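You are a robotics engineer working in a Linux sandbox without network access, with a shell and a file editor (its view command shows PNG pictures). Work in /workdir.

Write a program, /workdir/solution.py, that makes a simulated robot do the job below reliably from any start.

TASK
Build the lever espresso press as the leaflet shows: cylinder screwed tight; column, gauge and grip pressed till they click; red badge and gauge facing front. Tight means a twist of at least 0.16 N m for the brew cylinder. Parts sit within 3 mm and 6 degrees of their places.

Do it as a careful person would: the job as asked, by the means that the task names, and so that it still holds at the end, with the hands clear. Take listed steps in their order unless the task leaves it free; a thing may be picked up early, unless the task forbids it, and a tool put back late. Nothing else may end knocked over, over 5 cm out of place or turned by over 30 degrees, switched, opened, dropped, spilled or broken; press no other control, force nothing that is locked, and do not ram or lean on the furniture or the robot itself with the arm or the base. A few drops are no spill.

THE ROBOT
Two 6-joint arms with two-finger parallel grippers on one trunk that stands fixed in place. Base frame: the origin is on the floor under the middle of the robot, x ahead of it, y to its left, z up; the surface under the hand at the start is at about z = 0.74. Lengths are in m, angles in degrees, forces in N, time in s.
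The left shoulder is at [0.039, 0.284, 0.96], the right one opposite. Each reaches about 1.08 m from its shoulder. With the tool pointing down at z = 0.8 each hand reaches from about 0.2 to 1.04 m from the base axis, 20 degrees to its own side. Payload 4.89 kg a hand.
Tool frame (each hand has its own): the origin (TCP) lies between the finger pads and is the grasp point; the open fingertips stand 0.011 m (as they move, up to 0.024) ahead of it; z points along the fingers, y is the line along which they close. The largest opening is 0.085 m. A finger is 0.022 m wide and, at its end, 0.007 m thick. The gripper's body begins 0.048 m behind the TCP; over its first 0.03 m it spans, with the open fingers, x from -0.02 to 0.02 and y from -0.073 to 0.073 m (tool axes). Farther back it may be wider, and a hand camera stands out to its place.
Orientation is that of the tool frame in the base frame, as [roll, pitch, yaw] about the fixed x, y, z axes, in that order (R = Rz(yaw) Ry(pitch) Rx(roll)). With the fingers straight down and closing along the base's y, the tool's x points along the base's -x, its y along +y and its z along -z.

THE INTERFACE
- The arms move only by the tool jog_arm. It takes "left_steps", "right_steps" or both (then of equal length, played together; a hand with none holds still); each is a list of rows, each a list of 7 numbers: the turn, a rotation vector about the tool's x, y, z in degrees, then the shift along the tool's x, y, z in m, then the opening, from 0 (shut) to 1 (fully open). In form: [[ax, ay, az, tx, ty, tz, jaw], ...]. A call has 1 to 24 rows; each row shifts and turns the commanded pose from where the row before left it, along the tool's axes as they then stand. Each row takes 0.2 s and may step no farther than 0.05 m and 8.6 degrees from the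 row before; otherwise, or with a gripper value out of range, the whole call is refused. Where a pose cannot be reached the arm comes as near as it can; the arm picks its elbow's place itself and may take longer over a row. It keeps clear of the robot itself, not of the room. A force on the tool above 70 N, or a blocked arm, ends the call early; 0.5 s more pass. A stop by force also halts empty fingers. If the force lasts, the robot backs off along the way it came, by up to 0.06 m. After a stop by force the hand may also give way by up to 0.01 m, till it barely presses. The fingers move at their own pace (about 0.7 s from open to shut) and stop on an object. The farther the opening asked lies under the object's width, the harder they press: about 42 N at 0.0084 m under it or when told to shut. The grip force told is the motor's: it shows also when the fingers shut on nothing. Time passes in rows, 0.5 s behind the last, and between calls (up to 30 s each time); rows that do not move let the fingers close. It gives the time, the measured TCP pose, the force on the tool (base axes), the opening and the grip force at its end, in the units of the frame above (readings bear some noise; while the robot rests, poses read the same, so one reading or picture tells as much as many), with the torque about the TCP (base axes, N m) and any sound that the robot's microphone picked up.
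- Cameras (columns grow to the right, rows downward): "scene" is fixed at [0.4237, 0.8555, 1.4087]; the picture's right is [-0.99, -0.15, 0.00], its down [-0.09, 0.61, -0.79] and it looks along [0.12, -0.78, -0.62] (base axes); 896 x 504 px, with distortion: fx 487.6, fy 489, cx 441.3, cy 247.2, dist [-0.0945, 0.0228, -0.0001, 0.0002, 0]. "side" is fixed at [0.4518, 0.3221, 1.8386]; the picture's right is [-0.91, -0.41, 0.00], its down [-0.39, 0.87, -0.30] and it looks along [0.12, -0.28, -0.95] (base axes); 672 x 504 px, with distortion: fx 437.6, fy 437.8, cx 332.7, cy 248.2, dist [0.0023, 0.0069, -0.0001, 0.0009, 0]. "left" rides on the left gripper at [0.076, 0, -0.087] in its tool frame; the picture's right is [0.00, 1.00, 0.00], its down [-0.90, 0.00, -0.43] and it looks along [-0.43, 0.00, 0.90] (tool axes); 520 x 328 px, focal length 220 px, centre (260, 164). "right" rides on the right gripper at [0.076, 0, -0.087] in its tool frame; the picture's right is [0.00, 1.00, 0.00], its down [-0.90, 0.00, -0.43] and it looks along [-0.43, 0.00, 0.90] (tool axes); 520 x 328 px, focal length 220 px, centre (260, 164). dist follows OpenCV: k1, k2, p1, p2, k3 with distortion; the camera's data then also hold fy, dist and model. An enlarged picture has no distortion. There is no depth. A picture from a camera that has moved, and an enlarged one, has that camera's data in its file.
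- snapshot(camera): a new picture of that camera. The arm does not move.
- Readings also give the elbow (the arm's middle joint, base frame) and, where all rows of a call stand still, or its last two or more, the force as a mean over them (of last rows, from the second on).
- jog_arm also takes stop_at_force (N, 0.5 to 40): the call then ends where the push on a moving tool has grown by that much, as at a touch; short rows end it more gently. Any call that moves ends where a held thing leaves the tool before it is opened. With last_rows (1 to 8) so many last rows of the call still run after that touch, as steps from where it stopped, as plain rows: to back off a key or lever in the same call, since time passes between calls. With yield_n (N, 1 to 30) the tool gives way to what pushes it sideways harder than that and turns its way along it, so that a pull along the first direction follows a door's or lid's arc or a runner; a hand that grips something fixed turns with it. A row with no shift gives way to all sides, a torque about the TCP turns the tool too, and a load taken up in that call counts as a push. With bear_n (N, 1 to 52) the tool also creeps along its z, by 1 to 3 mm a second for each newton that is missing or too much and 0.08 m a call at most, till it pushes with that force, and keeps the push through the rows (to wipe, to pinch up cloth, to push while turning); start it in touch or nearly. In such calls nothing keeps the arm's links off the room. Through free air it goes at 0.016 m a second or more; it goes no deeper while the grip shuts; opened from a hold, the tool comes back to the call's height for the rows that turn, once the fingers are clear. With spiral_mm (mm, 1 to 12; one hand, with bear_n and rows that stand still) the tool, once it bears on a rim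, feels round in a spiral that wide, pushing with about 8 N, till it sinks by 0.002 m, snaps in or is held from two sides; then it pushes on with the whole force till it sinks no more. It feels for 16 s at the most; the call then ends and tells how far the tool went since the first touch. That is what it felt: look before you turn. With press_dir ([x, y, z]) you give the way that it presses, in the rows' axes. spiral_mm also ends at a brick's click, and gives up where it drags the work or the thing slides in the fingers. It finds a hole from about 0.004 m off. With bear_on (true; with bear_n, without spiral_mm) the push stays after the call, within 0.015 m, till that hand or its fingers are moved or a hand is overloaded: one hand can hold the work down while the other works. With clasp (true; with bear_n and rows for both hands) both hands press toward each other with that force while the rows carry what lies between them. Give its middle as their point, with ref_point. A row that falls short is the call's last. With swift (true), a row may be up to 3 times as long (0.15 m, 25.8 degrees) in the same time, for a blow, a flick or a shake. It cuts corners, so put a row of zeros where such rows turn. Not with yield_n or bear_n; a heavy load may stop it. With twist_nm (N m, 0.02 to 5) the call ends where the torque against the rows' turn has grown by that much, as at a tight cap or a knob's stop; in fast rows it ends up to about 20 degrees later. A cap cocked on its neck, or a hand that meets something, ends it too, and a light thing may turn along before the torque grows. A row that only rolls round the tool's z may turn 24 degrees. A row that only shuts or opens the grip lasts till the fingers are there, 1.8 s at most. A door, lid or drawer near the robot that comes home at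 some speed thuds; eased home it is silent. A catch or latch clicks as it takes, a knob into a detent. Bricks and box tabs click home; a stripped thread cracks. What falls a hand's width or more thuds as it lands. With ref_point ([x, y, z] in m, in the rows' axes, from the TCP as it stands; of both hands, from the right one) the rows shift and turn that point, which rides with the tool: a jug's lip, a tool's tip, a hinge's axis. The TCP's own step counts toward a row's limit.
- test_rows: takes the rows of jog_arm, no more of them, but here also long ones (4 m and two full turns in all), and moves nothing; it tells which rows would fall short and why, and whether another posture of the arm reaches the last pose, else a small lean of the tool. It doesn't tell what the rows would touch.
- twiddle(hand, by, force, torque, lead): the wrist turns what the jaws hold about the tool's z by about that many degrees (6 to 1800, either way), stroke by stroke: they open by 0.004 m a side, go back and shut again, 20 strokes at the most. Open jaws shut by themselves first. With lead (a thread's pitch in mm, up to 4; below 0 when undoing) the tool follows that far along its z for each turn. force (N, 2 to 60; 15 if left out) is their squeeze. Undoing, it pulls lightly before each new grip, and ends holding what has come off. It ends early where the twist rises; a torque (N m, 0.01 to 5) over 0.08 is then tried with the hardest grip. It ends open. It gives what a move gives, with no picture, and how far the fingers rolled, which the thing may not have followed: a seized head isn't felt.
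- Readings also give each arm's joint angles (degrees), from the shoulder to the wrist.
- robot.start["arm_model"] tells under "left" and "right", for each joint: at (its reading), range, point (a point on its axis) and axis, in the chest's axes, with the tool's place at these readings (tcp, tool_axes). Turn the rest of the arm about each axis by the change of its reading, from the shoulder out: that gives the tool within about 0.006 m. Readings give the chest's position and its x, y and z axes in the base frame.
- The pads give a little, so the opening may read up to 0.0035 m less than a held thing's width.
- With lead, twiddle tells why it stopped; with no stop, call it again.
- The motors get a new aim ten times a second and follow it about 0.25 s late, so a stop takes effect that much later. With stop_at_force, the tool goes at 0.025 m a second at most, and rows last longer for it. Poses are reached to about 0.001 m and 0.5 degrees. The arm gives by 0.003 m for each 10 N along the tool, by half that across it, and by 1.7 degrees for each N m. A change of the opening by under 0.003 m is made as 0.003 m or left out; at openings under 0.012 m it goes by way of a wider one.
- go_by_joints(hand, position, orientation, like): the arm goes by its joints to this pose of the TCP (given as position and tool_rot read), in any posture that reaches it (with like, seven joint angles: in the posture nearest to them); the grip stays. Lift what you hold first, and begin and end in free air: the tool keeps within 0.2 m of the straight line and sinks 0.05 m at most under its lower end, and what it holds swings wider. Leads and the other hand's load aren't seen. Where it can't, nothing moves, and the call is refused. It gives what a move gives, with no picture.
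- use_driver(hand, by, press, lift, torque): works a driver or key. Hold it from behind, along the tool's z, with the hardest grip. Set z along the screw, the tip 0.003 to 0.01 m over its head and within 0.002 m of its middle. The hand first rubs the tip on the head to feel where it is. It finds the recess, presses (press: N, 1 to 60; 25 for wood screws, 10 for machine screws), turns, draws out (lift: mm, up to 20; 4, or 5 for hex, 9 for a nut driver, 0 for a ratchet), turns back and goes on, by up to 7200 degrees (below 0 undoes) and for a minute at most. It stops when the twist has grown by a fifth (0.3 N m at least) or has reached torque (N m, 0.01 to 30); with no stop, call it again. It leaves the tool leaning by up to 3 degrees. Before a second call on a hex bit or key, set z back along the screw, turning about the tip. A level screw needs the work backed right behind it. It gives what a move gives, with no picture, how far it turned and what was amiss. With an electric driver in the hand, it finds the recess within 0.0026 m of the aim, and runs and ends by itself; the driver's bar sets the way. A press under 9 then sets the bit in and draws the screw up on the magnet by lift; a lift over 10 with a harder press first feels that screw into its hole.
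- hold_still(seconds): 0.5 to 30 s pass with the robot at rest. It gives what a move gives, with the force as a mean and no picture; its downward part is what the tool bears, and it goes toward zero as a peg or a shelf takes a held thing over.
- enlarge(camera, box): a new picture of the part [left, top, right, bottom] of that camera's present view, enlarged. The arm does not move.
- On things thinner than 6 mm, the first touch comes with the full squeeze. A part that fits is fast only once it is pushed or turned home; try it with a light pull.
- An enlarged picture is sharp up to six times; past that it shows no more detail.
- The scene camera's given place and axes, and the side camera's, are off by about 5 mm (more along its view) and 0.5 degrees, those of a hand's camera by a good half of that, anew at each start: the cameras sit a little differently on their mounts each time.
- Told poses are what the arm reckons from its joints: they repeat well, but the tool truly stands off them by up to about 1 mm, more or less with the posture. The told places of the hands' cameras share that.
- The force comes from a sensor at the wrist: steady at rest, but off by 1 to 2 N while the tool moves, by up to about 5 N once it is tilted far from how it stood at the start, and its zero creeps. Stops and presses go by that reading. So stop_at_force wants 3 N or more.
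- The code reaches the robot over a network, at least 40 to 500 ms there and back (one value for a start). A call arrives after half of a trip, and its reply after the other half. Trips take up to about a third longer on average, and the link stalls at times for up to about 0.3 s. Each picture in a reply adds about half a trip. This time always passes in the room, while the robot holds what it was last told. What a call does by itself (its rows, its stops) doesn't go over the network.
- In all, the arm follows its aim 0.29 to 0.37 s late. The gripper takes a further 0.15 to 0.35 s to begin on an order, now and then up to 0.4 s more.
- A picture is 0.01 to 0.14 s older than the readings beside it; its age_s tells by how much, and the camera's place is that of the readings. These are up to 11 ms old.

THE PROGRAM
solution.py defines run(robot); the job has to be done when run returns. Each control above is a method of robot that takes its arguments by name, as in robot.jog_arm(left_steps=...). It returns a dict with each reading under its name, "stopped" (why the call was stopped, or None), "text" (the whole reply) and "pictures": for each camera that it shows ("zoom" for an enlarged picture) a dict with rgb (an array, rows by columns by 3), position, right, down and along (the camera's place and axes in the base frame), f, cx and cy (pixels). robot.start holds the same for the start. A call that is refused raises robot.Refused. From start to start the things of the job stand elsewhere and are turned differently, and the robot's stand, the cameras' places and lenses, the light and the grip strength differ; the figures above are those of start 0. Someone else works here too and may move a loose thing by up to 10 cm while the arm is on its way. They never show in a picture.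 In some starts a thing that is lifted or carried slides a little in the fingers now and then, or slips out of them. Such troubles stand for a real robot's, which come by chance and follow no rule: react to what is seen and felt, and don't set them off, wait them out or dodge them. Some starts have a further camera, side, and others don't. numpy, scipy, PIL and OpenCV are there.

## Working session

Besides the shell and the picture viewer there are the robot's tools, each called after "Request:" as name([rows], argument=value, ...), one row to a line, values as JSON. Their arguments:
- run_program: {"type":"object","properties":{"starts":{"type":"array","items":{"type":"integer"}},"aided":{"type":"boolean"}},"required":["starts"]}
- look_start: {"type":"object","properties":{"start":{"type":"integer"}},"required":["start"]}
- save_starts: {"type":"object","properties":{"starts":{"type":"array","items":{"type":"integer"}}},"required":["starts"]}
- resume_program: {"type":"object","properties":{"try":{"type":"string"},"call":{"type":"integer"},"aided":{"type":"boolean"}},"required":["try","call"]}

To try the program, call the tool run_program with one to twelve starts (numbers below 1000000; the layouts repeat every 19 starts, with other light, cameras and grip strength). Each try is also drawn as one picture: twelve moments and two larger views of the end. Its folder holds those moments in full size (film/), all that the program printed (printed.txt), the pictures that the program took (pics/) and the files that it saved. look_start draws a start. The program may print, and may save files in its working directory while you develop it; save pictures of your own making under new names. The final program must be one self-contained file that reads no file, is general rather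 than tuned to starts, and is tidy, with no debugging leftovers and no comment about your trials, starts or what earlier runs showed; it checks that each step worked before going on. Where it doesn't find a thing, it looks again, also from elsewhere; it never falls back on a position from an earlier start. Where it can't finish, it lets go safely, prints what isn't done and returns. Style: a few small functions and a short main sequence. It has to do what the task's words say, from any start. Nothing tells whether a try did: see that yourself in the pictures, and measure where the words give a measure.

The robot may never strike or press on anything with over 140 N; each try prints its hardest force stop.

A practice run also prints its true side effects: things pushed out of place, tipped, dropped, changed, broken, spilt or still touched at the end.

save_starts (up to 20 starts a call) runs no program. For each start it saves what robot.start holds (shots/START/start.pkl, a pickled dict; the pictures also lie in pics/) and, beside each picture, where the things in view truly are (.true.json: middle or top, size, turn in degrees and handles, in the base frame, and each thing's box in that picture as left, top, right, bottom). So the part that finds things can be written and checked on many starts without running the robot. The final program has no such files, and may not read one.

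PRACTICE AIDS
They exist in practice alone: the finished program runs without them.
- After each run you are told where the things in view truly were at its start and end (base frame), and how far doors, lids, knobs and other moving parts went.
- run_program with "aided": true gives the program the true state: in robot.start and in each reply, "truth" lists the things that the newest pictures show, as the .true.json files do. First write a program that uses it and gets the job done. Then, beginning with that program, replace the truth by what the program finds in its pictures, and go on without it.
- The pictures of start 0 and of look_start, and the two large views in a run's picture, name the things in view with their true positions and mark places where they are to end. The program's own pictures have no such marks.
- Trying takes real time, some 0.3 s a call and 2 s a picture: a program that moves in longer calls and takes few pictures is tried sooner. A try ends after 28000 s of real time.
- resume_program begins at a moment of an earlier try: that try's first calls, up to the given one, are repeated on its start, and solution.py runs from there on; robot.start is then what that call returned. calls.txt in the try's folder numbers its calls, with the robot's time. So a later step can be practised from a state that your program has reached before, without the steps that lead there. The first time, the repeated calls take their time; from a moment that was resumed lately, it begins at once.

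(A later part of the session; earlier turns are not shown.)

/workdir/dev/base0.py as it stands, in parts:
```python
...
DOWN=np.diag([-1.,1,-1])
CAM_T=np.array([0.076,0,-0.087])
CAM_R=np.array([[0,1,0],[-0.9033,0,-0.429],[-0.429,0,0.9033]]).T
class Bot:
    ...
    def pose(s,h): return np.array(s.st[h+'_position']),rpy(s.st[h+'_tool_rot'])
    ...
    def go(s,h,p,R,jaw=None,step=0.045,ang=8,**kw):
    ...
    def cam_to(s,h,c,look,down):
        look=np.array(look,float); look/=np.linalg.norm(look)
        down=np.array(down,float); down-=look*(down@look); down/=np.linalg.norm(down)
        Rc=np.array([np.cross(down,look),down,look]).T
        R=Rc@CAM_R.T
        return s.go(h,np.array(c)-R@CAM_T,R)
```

View /workdir/leafrow0.png

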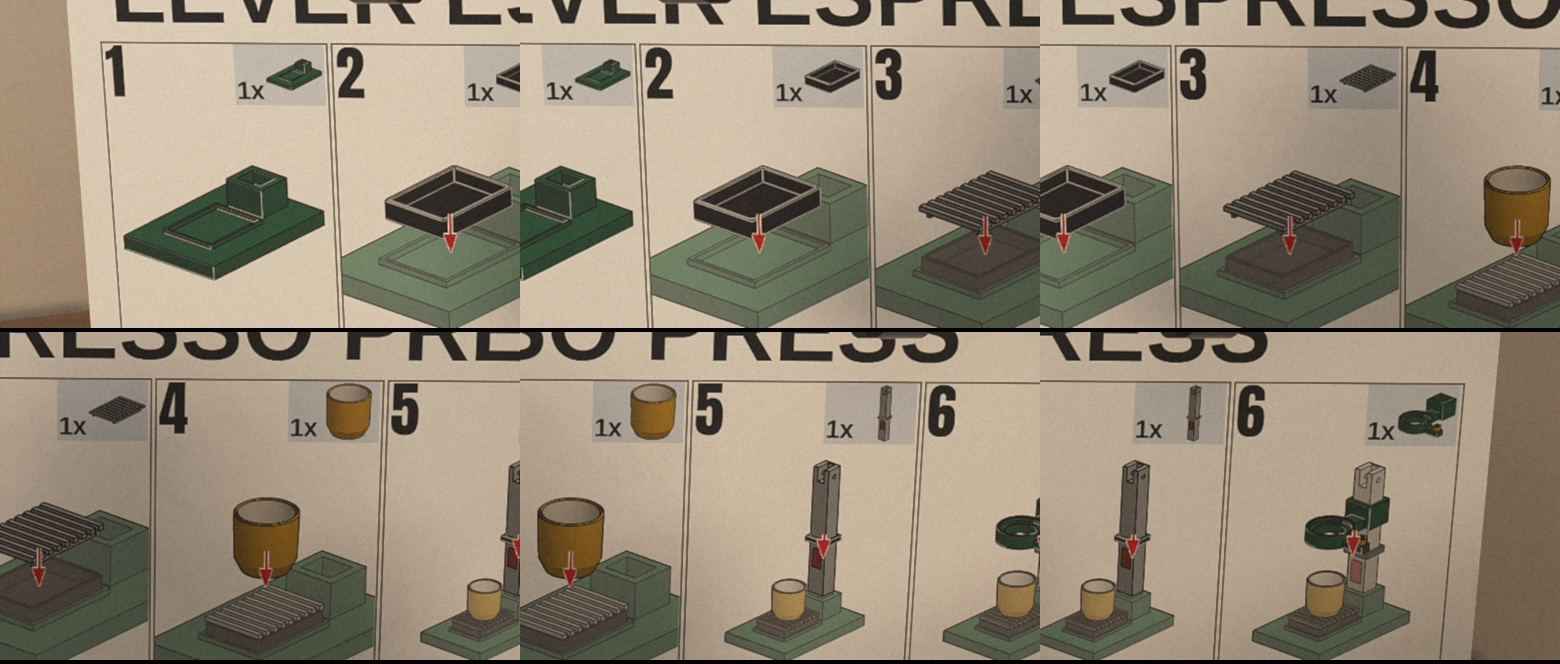

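View /workdir/leafrow1.png

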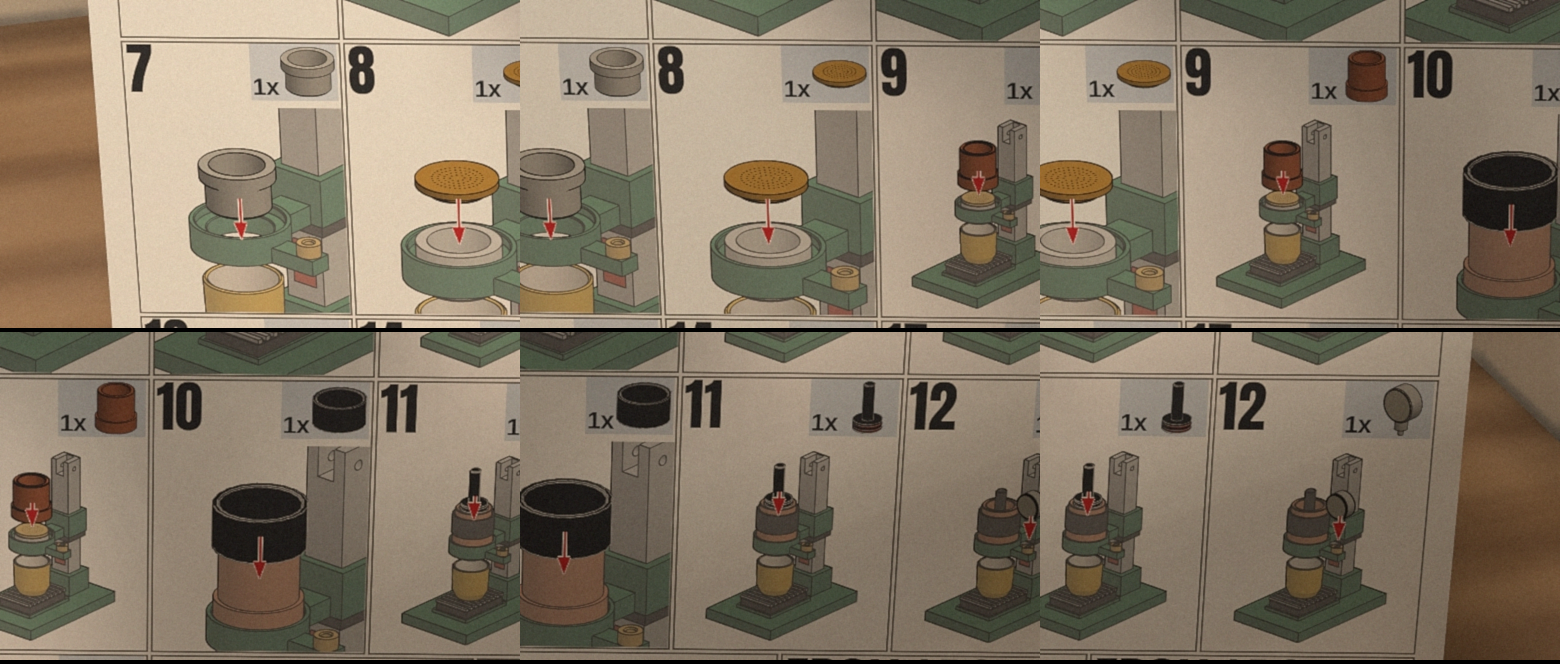

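View /workdir/leafrow2.png

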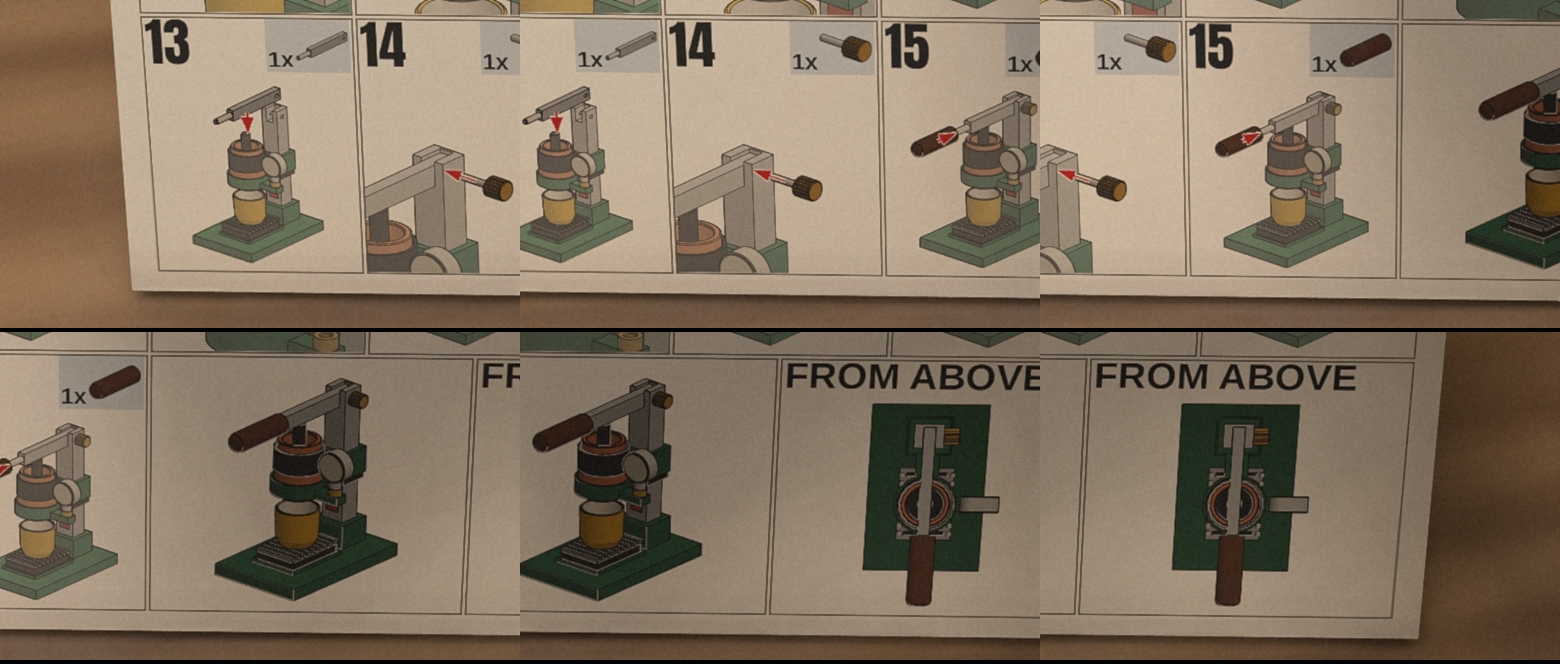

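```bash
cd /workdir
cat dev/base0.py > solution.py; cat >> solution.py <<'E'
def shoot(b,h,X,half,name):
    p,R=b.pose(h)
    c=p+R@CAM_T; Rc=R@CAM_R
    d=Rc.T@(np.array(X)-c)
    u=260+220.3*d[0]/d[2]; v=164+220.3*d[1]/d[2]
    hh=max(27.4,half*220.3/d[2]); hw=hh*520/328
    r=b.r.enlarge(camera=h,box=[float(u-hw),float(v-hh),float(u+hw),float(v+hh)])
    P=r['pictures']['zoom']; P['tool']=(p,R); P['hand']=h; P['name']=name
    return P
def run(robot):
    b=Bot(robot)
    T={t['name']:t for t in robot.start['truth']}
    out=[]
    b.go('left',[0.45,0.45,1.1],DOWN)
    for h in ['right','left']:
        for n,t in T.items():
            if 'board' in n or 'leaflet' in n: continue
            if (t['centre'][1]>0)!=(h=='left'): continue
            X=np.array(t['centre'])
            half=max(t['size'])*0.58
            for look in [(0,0,-1),(0.7,0,-0.7),(0.25,0.65,-0.7),(0.25,-0.65,-0.7)]:
                look=np.array(look,float); look/=np.linalg.norm(look)
                b.cam_to(h,X-look*0.25,look,[1,0,0] if look[2]<-0.99 else [0,0,1])
                out.append(shoot(b,h,X,half,n))
            b.cam_to(h,X+[0,0,0.27],[0,0,-1],[1,0,0])
        b.go(h,[0.45,0.5 if h=='left' else -0.5,1.1],DOWN)
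    pickle.dump((T,out),open('closeups.pkl','wb'))
E
```

```text
(no output)
```

Request:
run_program(starts=[3], aided=true)

```text
start 3: the program ran to its end; ended at 228 s after 138 calls; force stops 0; side effects: none; picture: runs/005_start3/film.png
truly, at the start (base frame, m): press foot middle [0.511, 0.034, 0.765], turned -81.0 degrees; drip pan middle [0.456, 0.411, 0.757], turned 173.0 degrees; drip grate middle [0.521, 0.275, 0.753], turned -137.0 degrees; enamel beaker middle [0.484, 0.181, 0.774], turned -107.0 degrees; brew arm middle [0.673, 0.216, 0.766], turned -130.0 degrees; press basket middle [0.473, -0.124, 0.764], turned -93.0 degrees; shower plate middle [0.638, -0.38, 0.752], turned 125.0 degrees; heat sleeve middle [0.574, -0.146, 0.764], turned -98.0 degrees; piston middle [0.565, -0.248, 0.782], turned -88.0 degrees; lever middle [0.634, -0.229, 0.759], turned 2.0 degrees; hinge pin middle [0.69, -0.301, 0.758], turned -177.0 degrees; column middle [0.671, 0.33, 0.766], turned 85.0 degrees; brew cylinder middle [0.478, -0.291, 0.777], turned -98.0 degrees; pressure gauge middle [0.552, -0.307, 0.76], turned -138.0 degrees; lever grip middle [0.685, -0.18, 0.762], turned 2.0 degrees; frame board middle [0.588, 0.302, 0.757], turned -92.0 degrees
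truly, at the end (base frame, m): press foot middle [0.511, 0.034, 0.765], turned -81.0 degrees; drip pan middle [0.456, 0.411, 0.757], turned 173.0 degrees; drip grate middle [0.521, 0.275, 0.753], turned -137.0 degrees; enamel beaker middle [0.484, 0.181, 0.774], turned -107.0 degrees; brew arm middle [0.673, 0.216, 0.766], turned -130.0 degrees; press basket middle [0.473, -0.124, 0.764], turned -93.0 degrees; shower plate middle [0.638, -0.38, 0.752], turned 125.0 degrees; heat sleeve middle [0.574, -0.146, 0.764], turned -98.0 degrees; piston middle [0.565, -0.248, 0.782], turned -88.0 degrees; lever middle [0.634, -0.229, 0.759], turned 2.0 degrees; hinge pin middle [0.69, -0.301, 0.758], turned -177.0 degrees; column middle [0.671, 0.33, 0.766], turned 85.0 degrees; brew cylinder middle [0.478, -0.291, 0.777], turned -98.0 degrees; pressure gauge middle [0.552, -0.307, 0.76], turned -138.0 degrees; lever grip middle [0.685, -0.18, 0.762], turned 2.0 degrees; lever board middle [0.577, -0.248, 0.749], turned -88.0 degrees
STOP stopped in row 6 (right hand): the arm was blocked (forearm on something outside); the commanded pose is now the measured one
miss right [ 0.6108282  -0.45064669  0.87249929] 0.0619 39.7
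STOP stopped in row 9 (right hand): the arm was blocked (forearm on something outside); the commanded pose is now the measured one
miss right [ 0.6628282  -0.37164669  0.87849929] 0.0087 6.1
miss right [ 0.5248282  -0.37764669  0.88049929] 0.0026 0.2
miss right [ 0.5248282  -0.23635331  0.88049929] 0.0031 0.2
STOP stopped in row 11 (right hand): the arm was blocked (forearm on something outside); the commanded pose is now the measured one
miss right [ 0.45 -0.5   1.1 ] 0.0715 3.2
```

```bash
cd /workdir; cat > dev/mont.py <<'E'
from PIL import Image
import numpy as np
def mont(ims,cols,out,scale=1):
    ims=[Image.fromarray(i) if isinstance(i,np.ndarray) else (Image.open(i) if isinstance(i,str) else i) for i in ims]
    if scale!=1: ims=[i.resize((int(i.width*scale),int(i.height*scale)),Image.LANCZOS) for i in ims]
    w=max(i.width for i in ims); h=max(i.height for i in ims)
    W=Image.new('RGB',(w*cols,h*((len(ims)+cols-1)//cols)))
    for k,i in enumerate(ims): W.paste(i,((k%cols)*w,(k//cols)*h))
    W.save(out)
E
python3 - <<'E'
import pickle,sys
sys.path.insert(0,'dev')
from mont import mont
T,out=pickle.load(open('runs/005_start3/closeups.pkl','rb'))
print([ (p['name'],p['rgb'].shape,p['f']) for p in out[::4]])
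ims=[p['rgb'][::-1,::-1] for p in out]
for k in range(0,len(ims),16): mont(ims[k:k+16],4,f'cu{k//16}.png',0.9)
E
```

```text
[('press basket', (328, 520, 3), 1318.6), ('shower plate', (328, 520, 3), 1318.3), ('heat sleeve', (328, 520, 3), 1195.8), ('piston', (328, 520, 3), 1089.9), ('lever', (328, 520, 3), 449.1), ('hinge pin', (328, 520, 3), 1318.3), ('brew cylinder', (328, 520, 3), 1241.2), ('pressure gauge', (328, 520, 3), 1216.5), ('lever grip', (328, 520, 3), 881.2), ('press foot', (328, 520, 3), 382.9), ('drip pan', (328, 520, 3), 887.4), ('drip grate', (328, 520, 3), 882.3), ('enamel beaker', (328, 520, 3), 1318.3), ('brew arm', (328, 520, 3), 555.4), ('column', (328, 520, 3), 337.0)]
```

View /workdir/cu0.png

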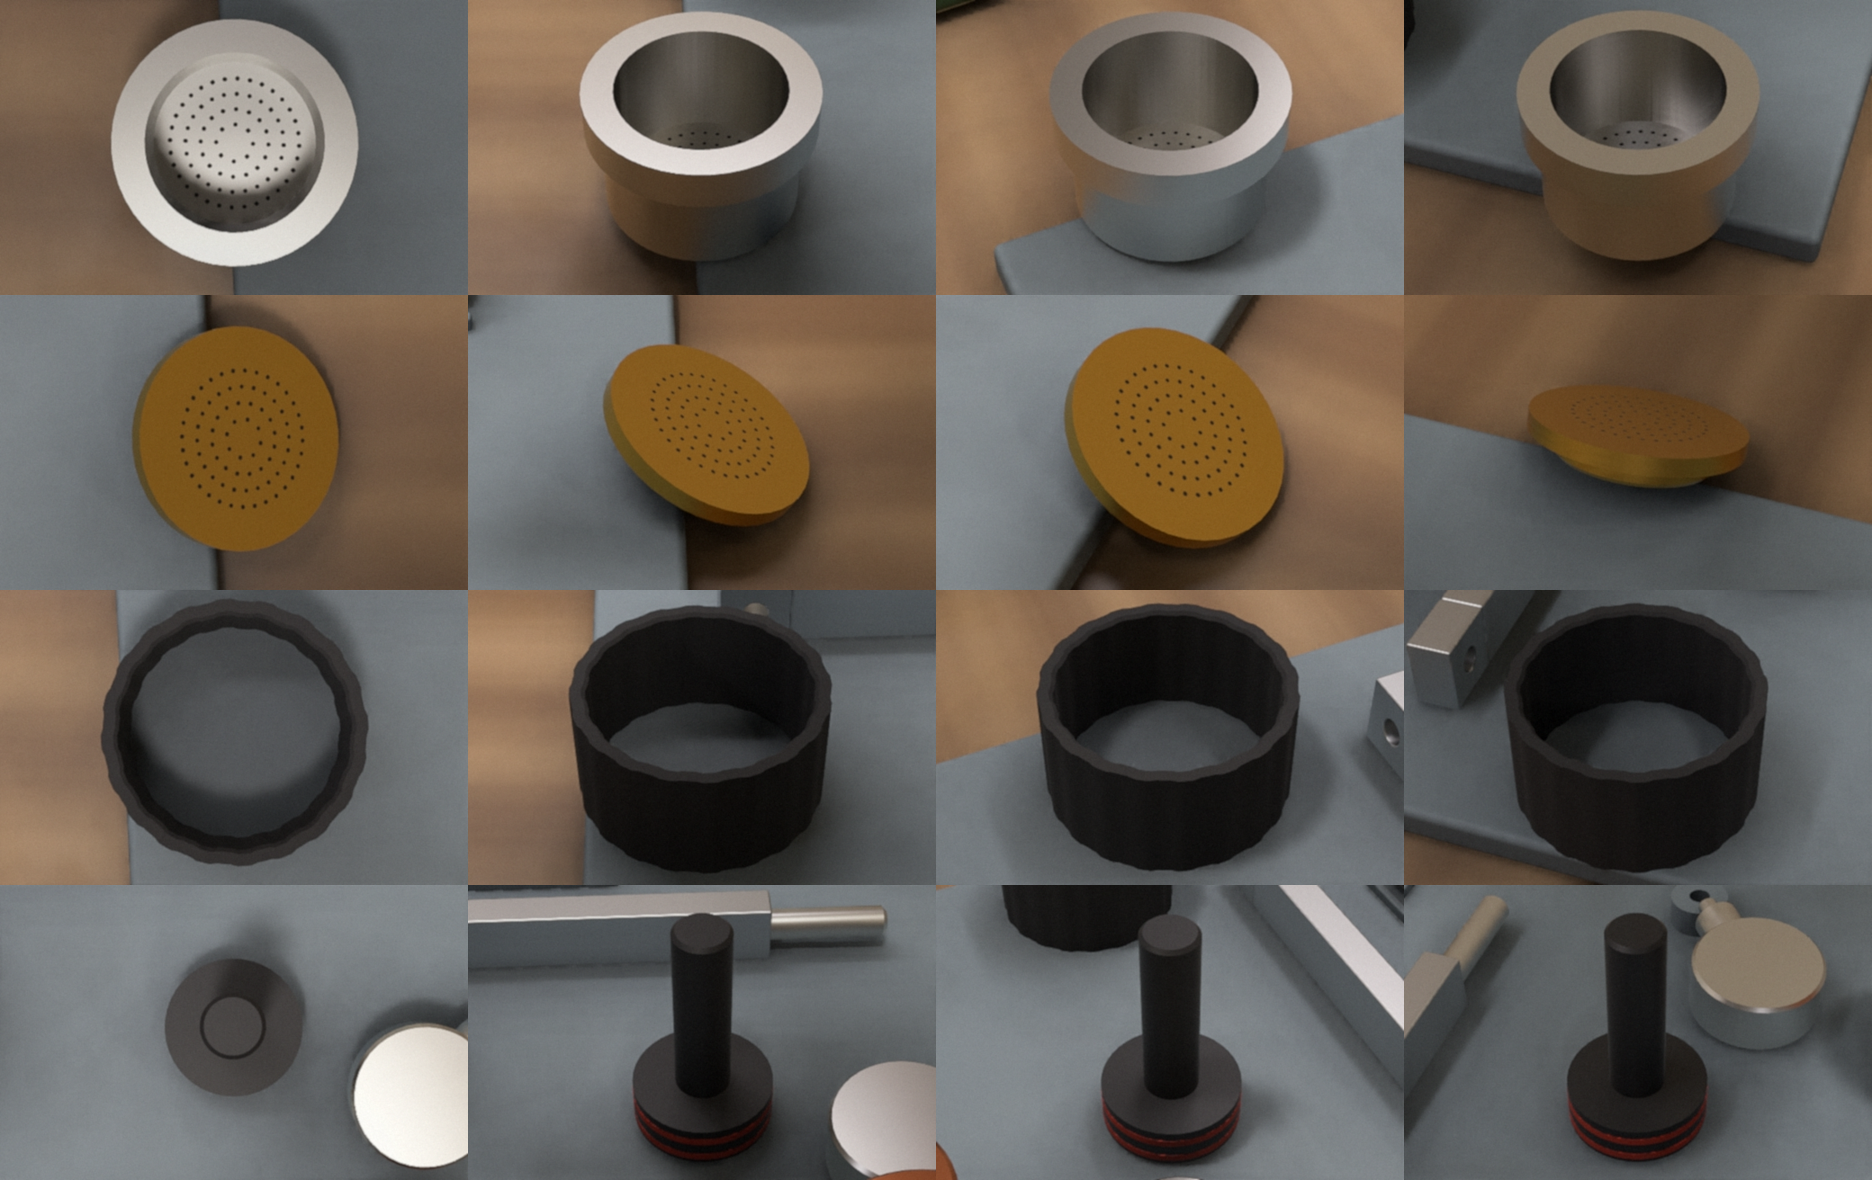

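View /workdir/cu1.png

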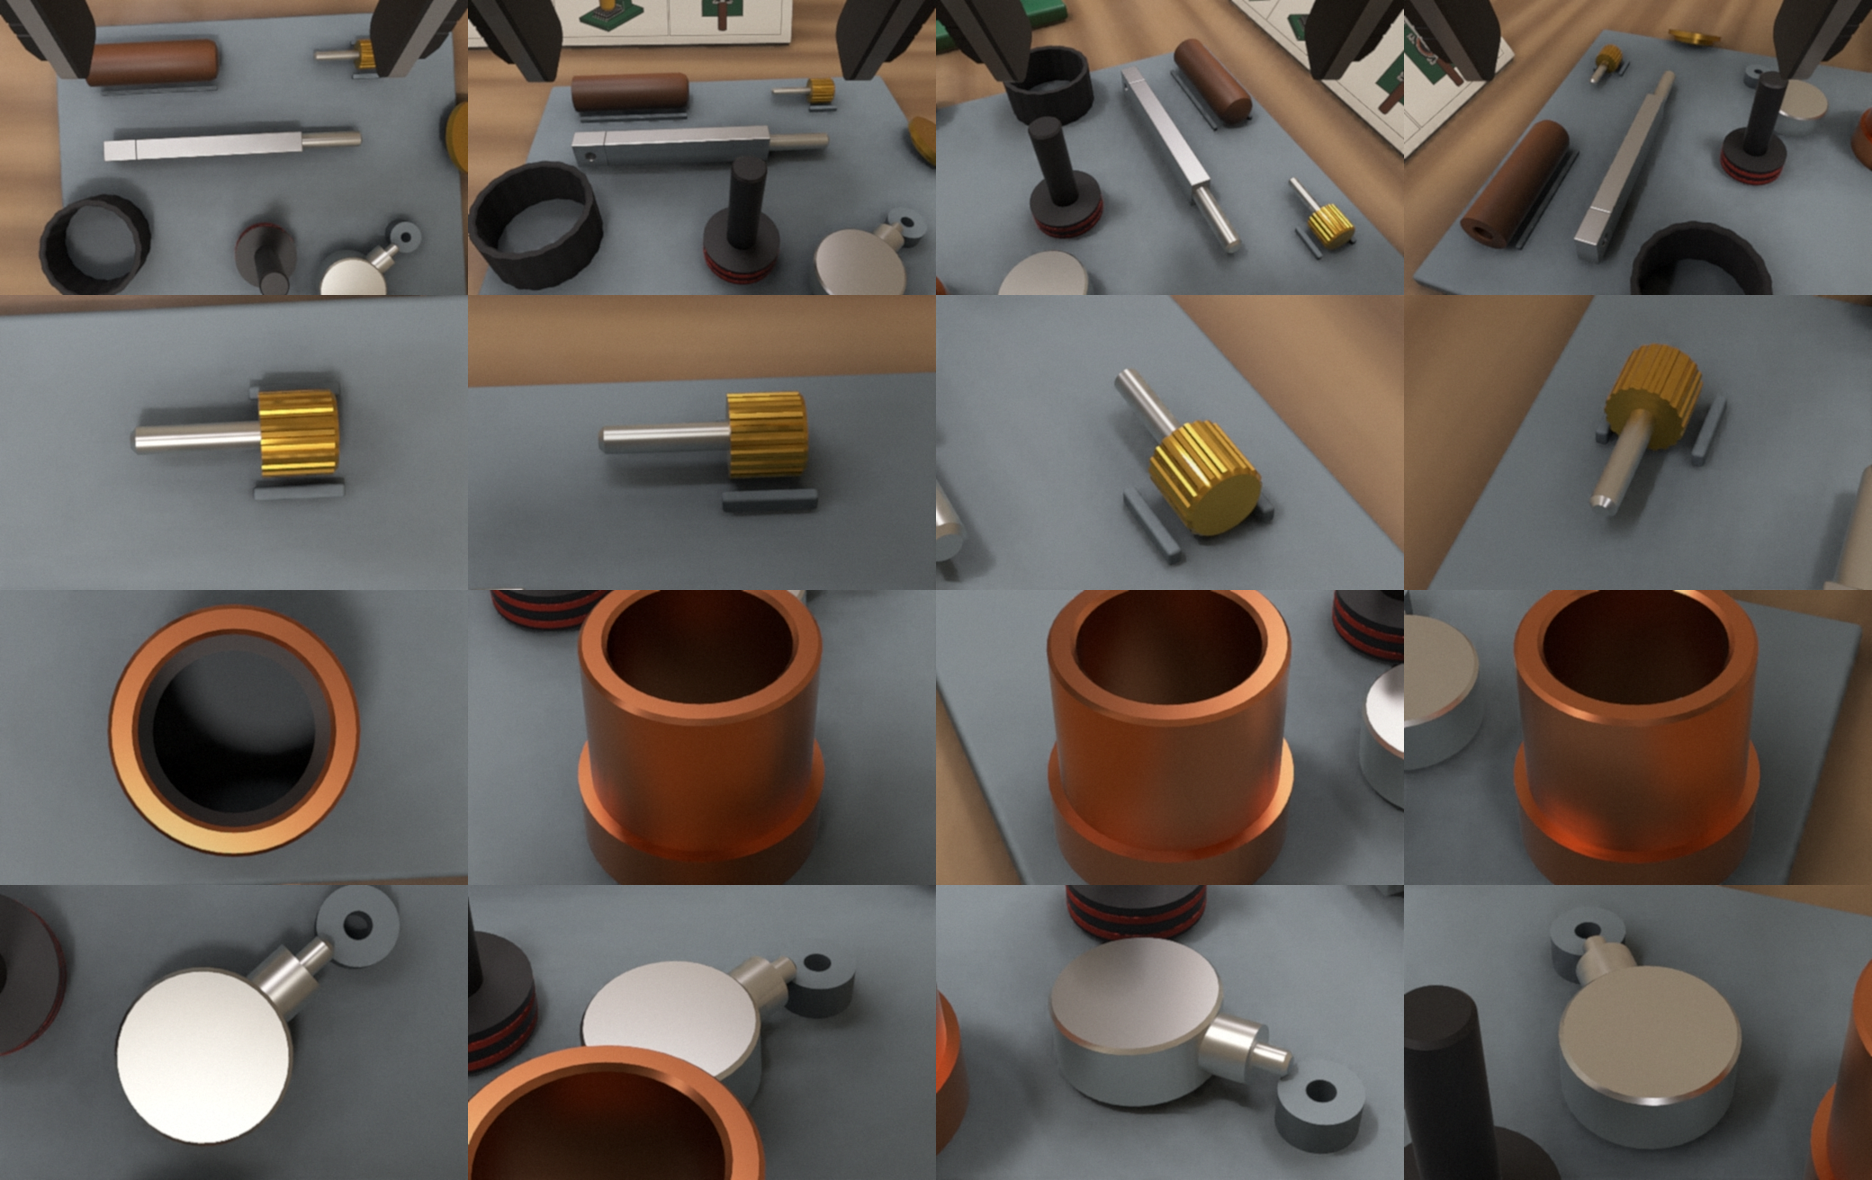

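View /workdir/cu2.png

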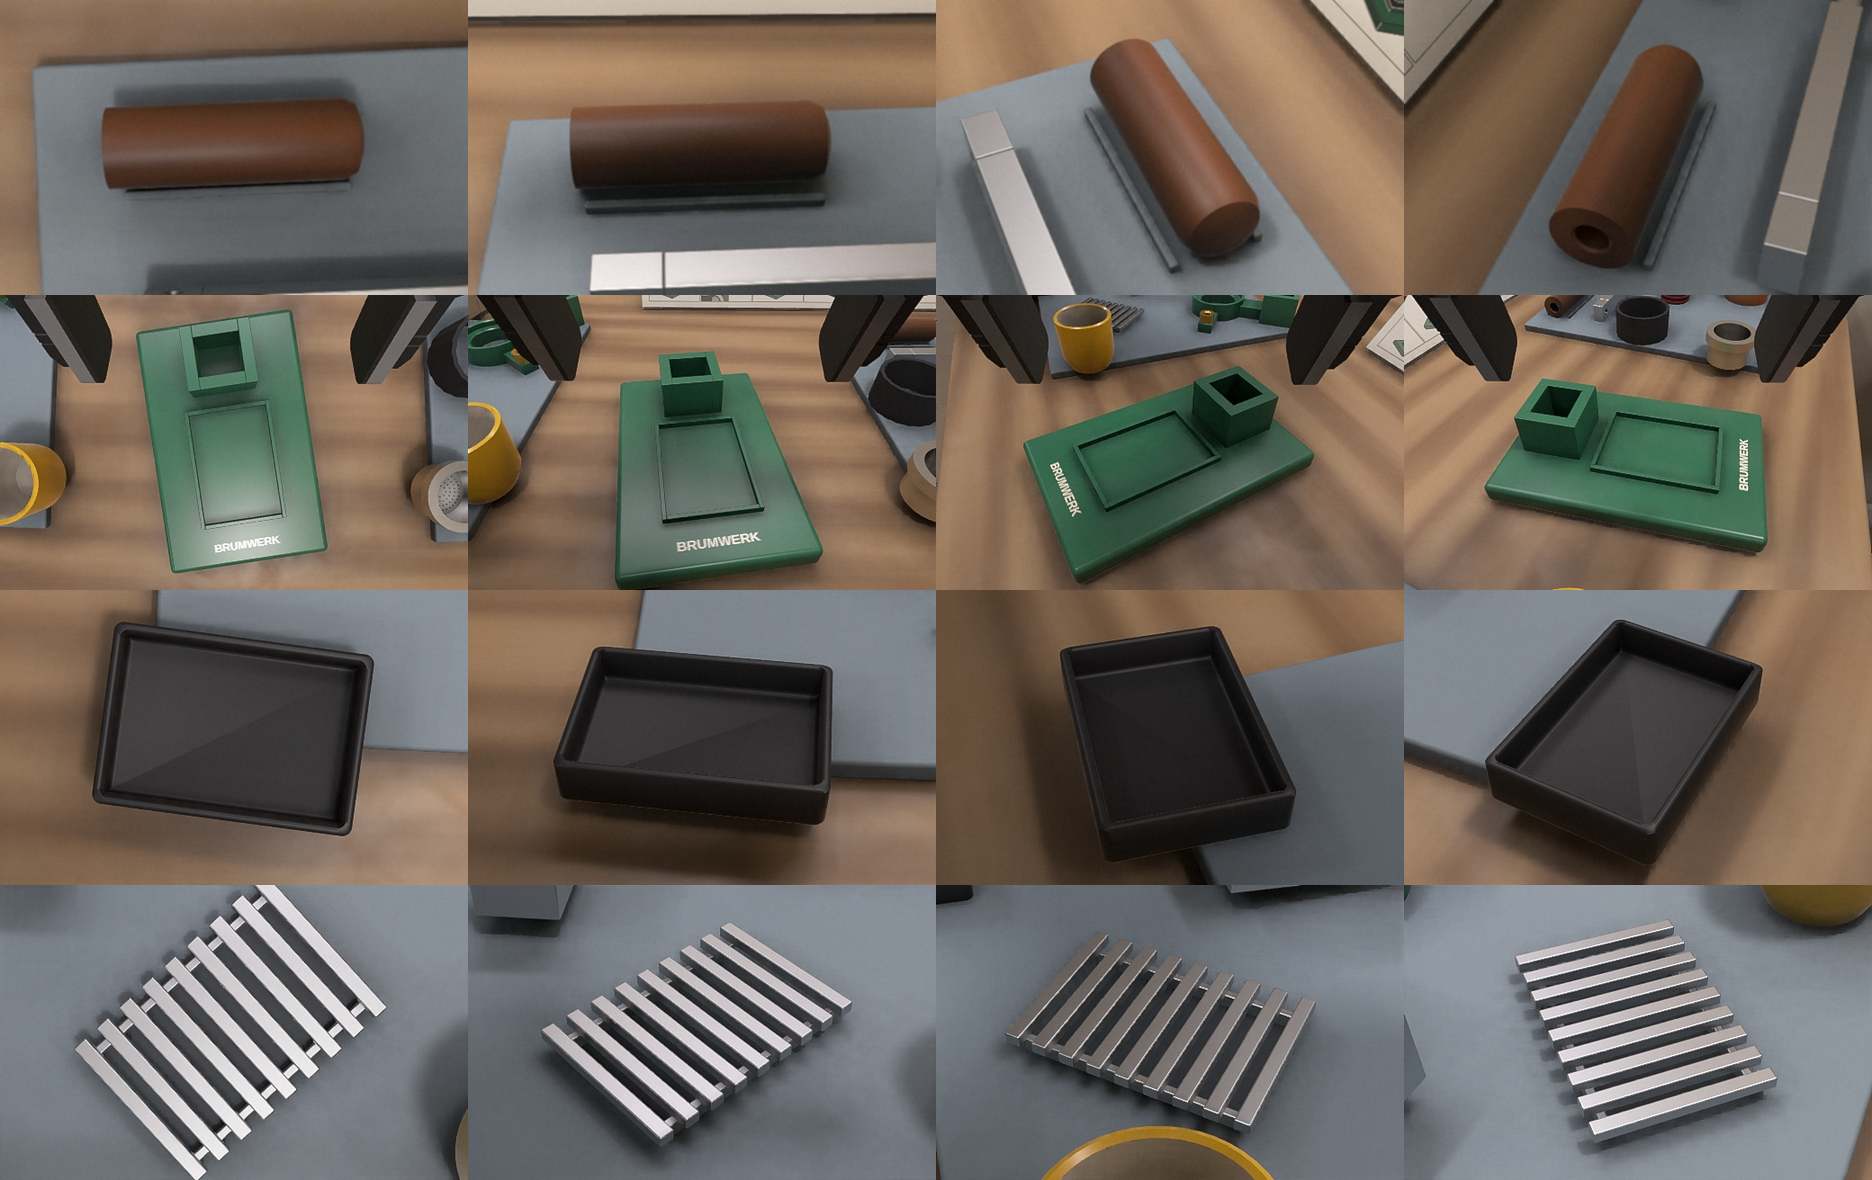

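View /workdir/cu3.png

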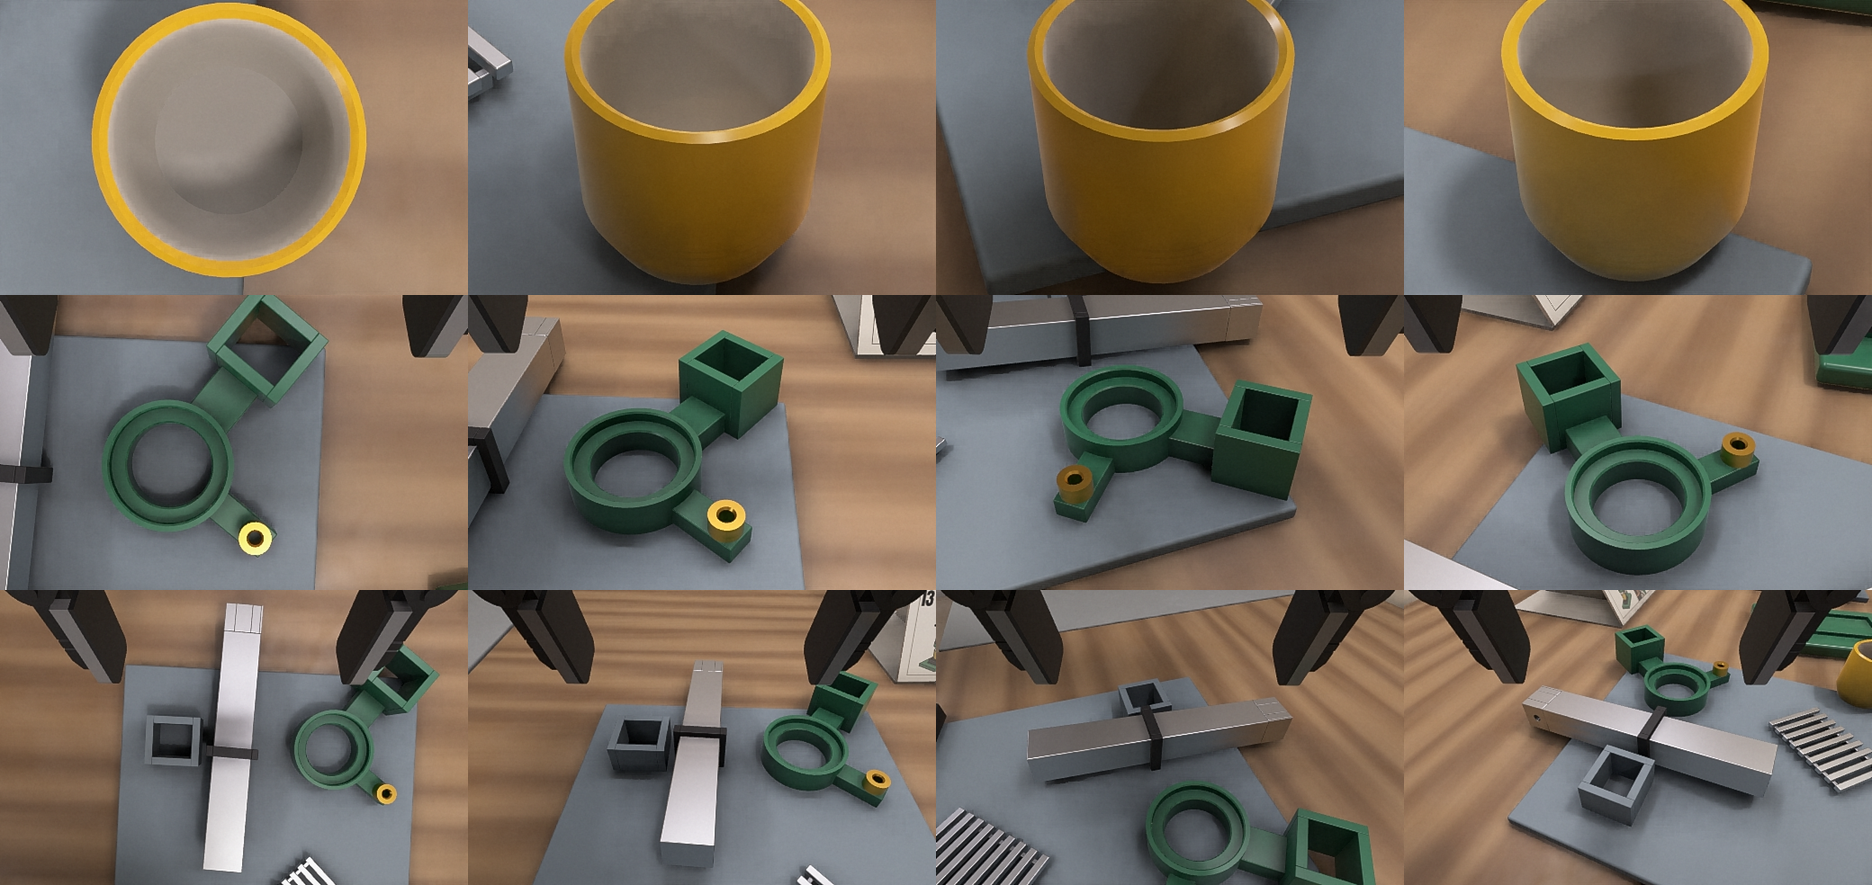

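```bash
cd /workdir; python3 - <<'E'
import sys,json,os
sys.path.insert(0,'dev')
from mont import mont
mont([f'shots/{s}/pics/000_scene.png' for s in range(1,19)]+['runs/005_start3/pics/000_scene.png'][:0],3,'allscene.png',0.62)
import pickle
for s in range(19):
    d=pickle.load(open(f'shots/{s}/start.pkl','rb'))
    print(s,list(d['pictures']),d['pictures']['scene']['position'],d['chest position'],d['left_position'],d['right_position'],d['left_tool_rot'],d['right_tool_rot'],d['pictures']['left']['f'],d['pictures']['right']['f'],d['pictures']['left']['rgb'].shape)
E
```

```text
0 ['scene', 'right', 'left', 'side'] [0.4237 0.8555 1.4087] [-0.0001, -0.0001, 0.9599] [0.5181, 0.2133, 0.9948] [0.5614, -0.3639, 1.0612] [-180.0, 0.0, 180.0] [180.0, 0.0, -180.0] 220.3 220.3 (328, 520, 3)
1 ['scene', 'right', 'left', 'side'] [0.1819 0.7186 1.4344] [0.0001, 0.0001, 0.9601] [0.6567, 0.1723, 1.022] [0.6628, -0.3537, 0.9975] [180.0, 0.0, -180.0] [-180.0, 0.0, 180.0] 220.3 220.3 (328, 520, 3)
2 ['scene', 'right', 'left', 'side'] [0.8403 1.1131 2.225 ] [-0.0001, -0.0001, 0.9601] [0.5508, 0.1049, 1.0042] [0.5886, -0.3098, 1.0557] [-180.0, 0.0, -179.9] [179.9, 0.0, -179.9] 220.3 220.3 (328, 520, 3)
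3 ['scene', 'right', 'left', 'side'] [0.29   0.8139 1.3748] [0.0001, 0.0, 0.96] [0.5456, 0.1259, 1.0516] [0.6848, -0.3698, 1.0686] [-179.9, 0.0, -180.0] [-179.9, 0.1, -180.0] 220.3 220.3 (328, 520, 3)
4 ['scene', 'right', 'left', 'side'] [0.8329 0.6522 1.6347] [0.0001, -0.0002, 0.9599] [0.5422, 0.1441, 0.9909] [0.6159, -0.3334, 1.0539] [-180.0, 0.0, -179.9] [180.0, 0.0, 180.0] 220.3 220.3 (328, 520, 3)
5 ['scene', 'right', 'left', 'side'] [0.7811 0.6293 1.7029] [0.0, -0.0001, 0.9601] [0.5443, 0.1337, 1.037] [0.5712, -0.3414, 1.0923] [180.0, 0.0, -179.9] [180.0, -0.1, -179.9] 220.3 220.3 (328, 520, 3)
6 ['scene', 'right', 'left', 'side'] [0.2654 0.9817 1.6266] [-0.0003, 0.0, 0.9599] [0.5529, 0.0916, 1.0645] [0.4926, -0.4502, 1.0496] [-180.0, 0.0, 180.0] [-180.0, 0.0, -179.9] 220.3 220.3 (328, 520, 3)
7 ['scene', 'right', 'left', 'side'] [ 0.8446 -0.4796  1.7387] [-0.0001, 0.0001, 0.9599] [0.5479, 0.1166, 1.0317] [0.4171, -0.3743, 1.0005] [180.0, -0.1, -180.0] [-180.0, 0.0, -180.0] 220.3 220.3 (328, 520, 3)
8 ['scene', 'right', 'left', 'side'] [0.9246 0.3496 1.7211] [-0.0001, 0.0, 0.9599] [0.5545, 0.0788, 1.0067] [0.4282, -0.4149, 1.0621] [179.9, -0.1, 180.0] [-180.0, 0.0, -180.0] 220.3 220.3 (328, 520, 3)
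9 ['scene', 'right', 'left', 'side'] [0.4103 0.8466 1.4235] [0.0, 0.0001, 0.96] [0.6203, 0.1552, 1.0191] [0.669, -0.3945, 0.9968] [180.0, 0.0, -179.9] [-179.9, 0.1, 179.9] 220.3 220.3 (328, 520, 3)
10 ['scene', 'right', 'left', 'side'] [ 0.8275 -0.4646  1.7074] [-0.0001, -0.0001, 0.9602] [0.5938, 0.0882, 1.0039] [0.4661, -0.3117, 1.0317] [-180.0, 0.0, -179.9] [180.0, -0.1, 179.7] 220.3 220.3 (328, 520, 3)
11 ['scene', 'right', 'left', 'side'] [0.8036 0.7054 1.527 ] [-0.0001, -0.0001, 0.96] [0.5539, 0.0865, 1.0876] [0.512, -0.3798, 1.0237] [-180.0, 0.0, -179.9] [-179.8, 0.2, 180.0] 220.3 220.3 (328, 520, 3)
12 ['scene', 'right', 'left', 'side'] [-0.0128  0.0115  1.4927] [0.0, 0.0001, 0.96] [0.5397, 0.1505, 1.091] [0.4544, -0.328, 1.0253] [-180.0, 0.0, 180.0] [-180.0, 0.0, 180.0] 220.3 220.3 (328, 520, 3)
13 ['scene', 'right', 'left', 'side'] [0.9454 0.3548 1.708 ] [0.0001, -0.0001, 0.9598] [0.5872, 0.212, 0.9888] [0.6396, -0.369, 1.0067] [-180.0, 0.0, -179.9] [-179.8, 0.0, -179.9] 220.3 220.3 (328, 520, 3)
14 ['scene', 'right', 'left', 'side'] [ 0.8366 -0.4358  1.6807] [-0.0, -0.0002, 0.96] [0.5929, 0.1807, 1.0502] [0.5331, -0.4204, 1.0547] [-180.0, 0.0, -180.0] [180.0, 0.0, 180.0] 220.3 220.3 (328, 520, 3)
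15 ['scene', 'right', 'left', 'side'] [0.2627 0.8102 1.4489] [-0.0, -0.0001, 0.9602] [0.5758, 0.2133, 1.0365] [0.613, -0.3596, 1.0041] [180.0, 0.0, -180.0] [-180.0, 0.0, -180.0] 220.3 220.3 (328, 520, 3)
16 ['scene', 'right', 'left', 'side'] [0.0127 0.8153 1.3927] [0.0001, -0.0001, 0.9601] [0.5538, 0.0864, 1.014] [0.4747, -0.3694, 1.0865] [-180.0, -0.1, -179.9] [180.0, 0.0, -180.0] 220.3 220.3 (328, 520, 3)
17 ['scene', 'right', 'left', 'side'] [0.8256 0.6359 1.6372] [-0.0001, 0.0001, 0.9601] [0.6289, 0.2008, 1.0049] [0.6264, -0.4213, 1.0491] [-180.0, 0.1, 179.9] [180.0, 0.0, -180.0] 220.3 220.3 (328, 520, 3)
18 ['scene', 'right', 'left', 'side'] [0.8828 0.7329 1.5894] [0.0001, -0.0001, 0.9599] [0.5475, 0.1209, 1.0183] [0.5281, -0.3513, 1.0264] [-180.0, 0.0, 180.0] [179.9, 0.0, 179.7] 220.3 220.3 (328, 520, 3)
```

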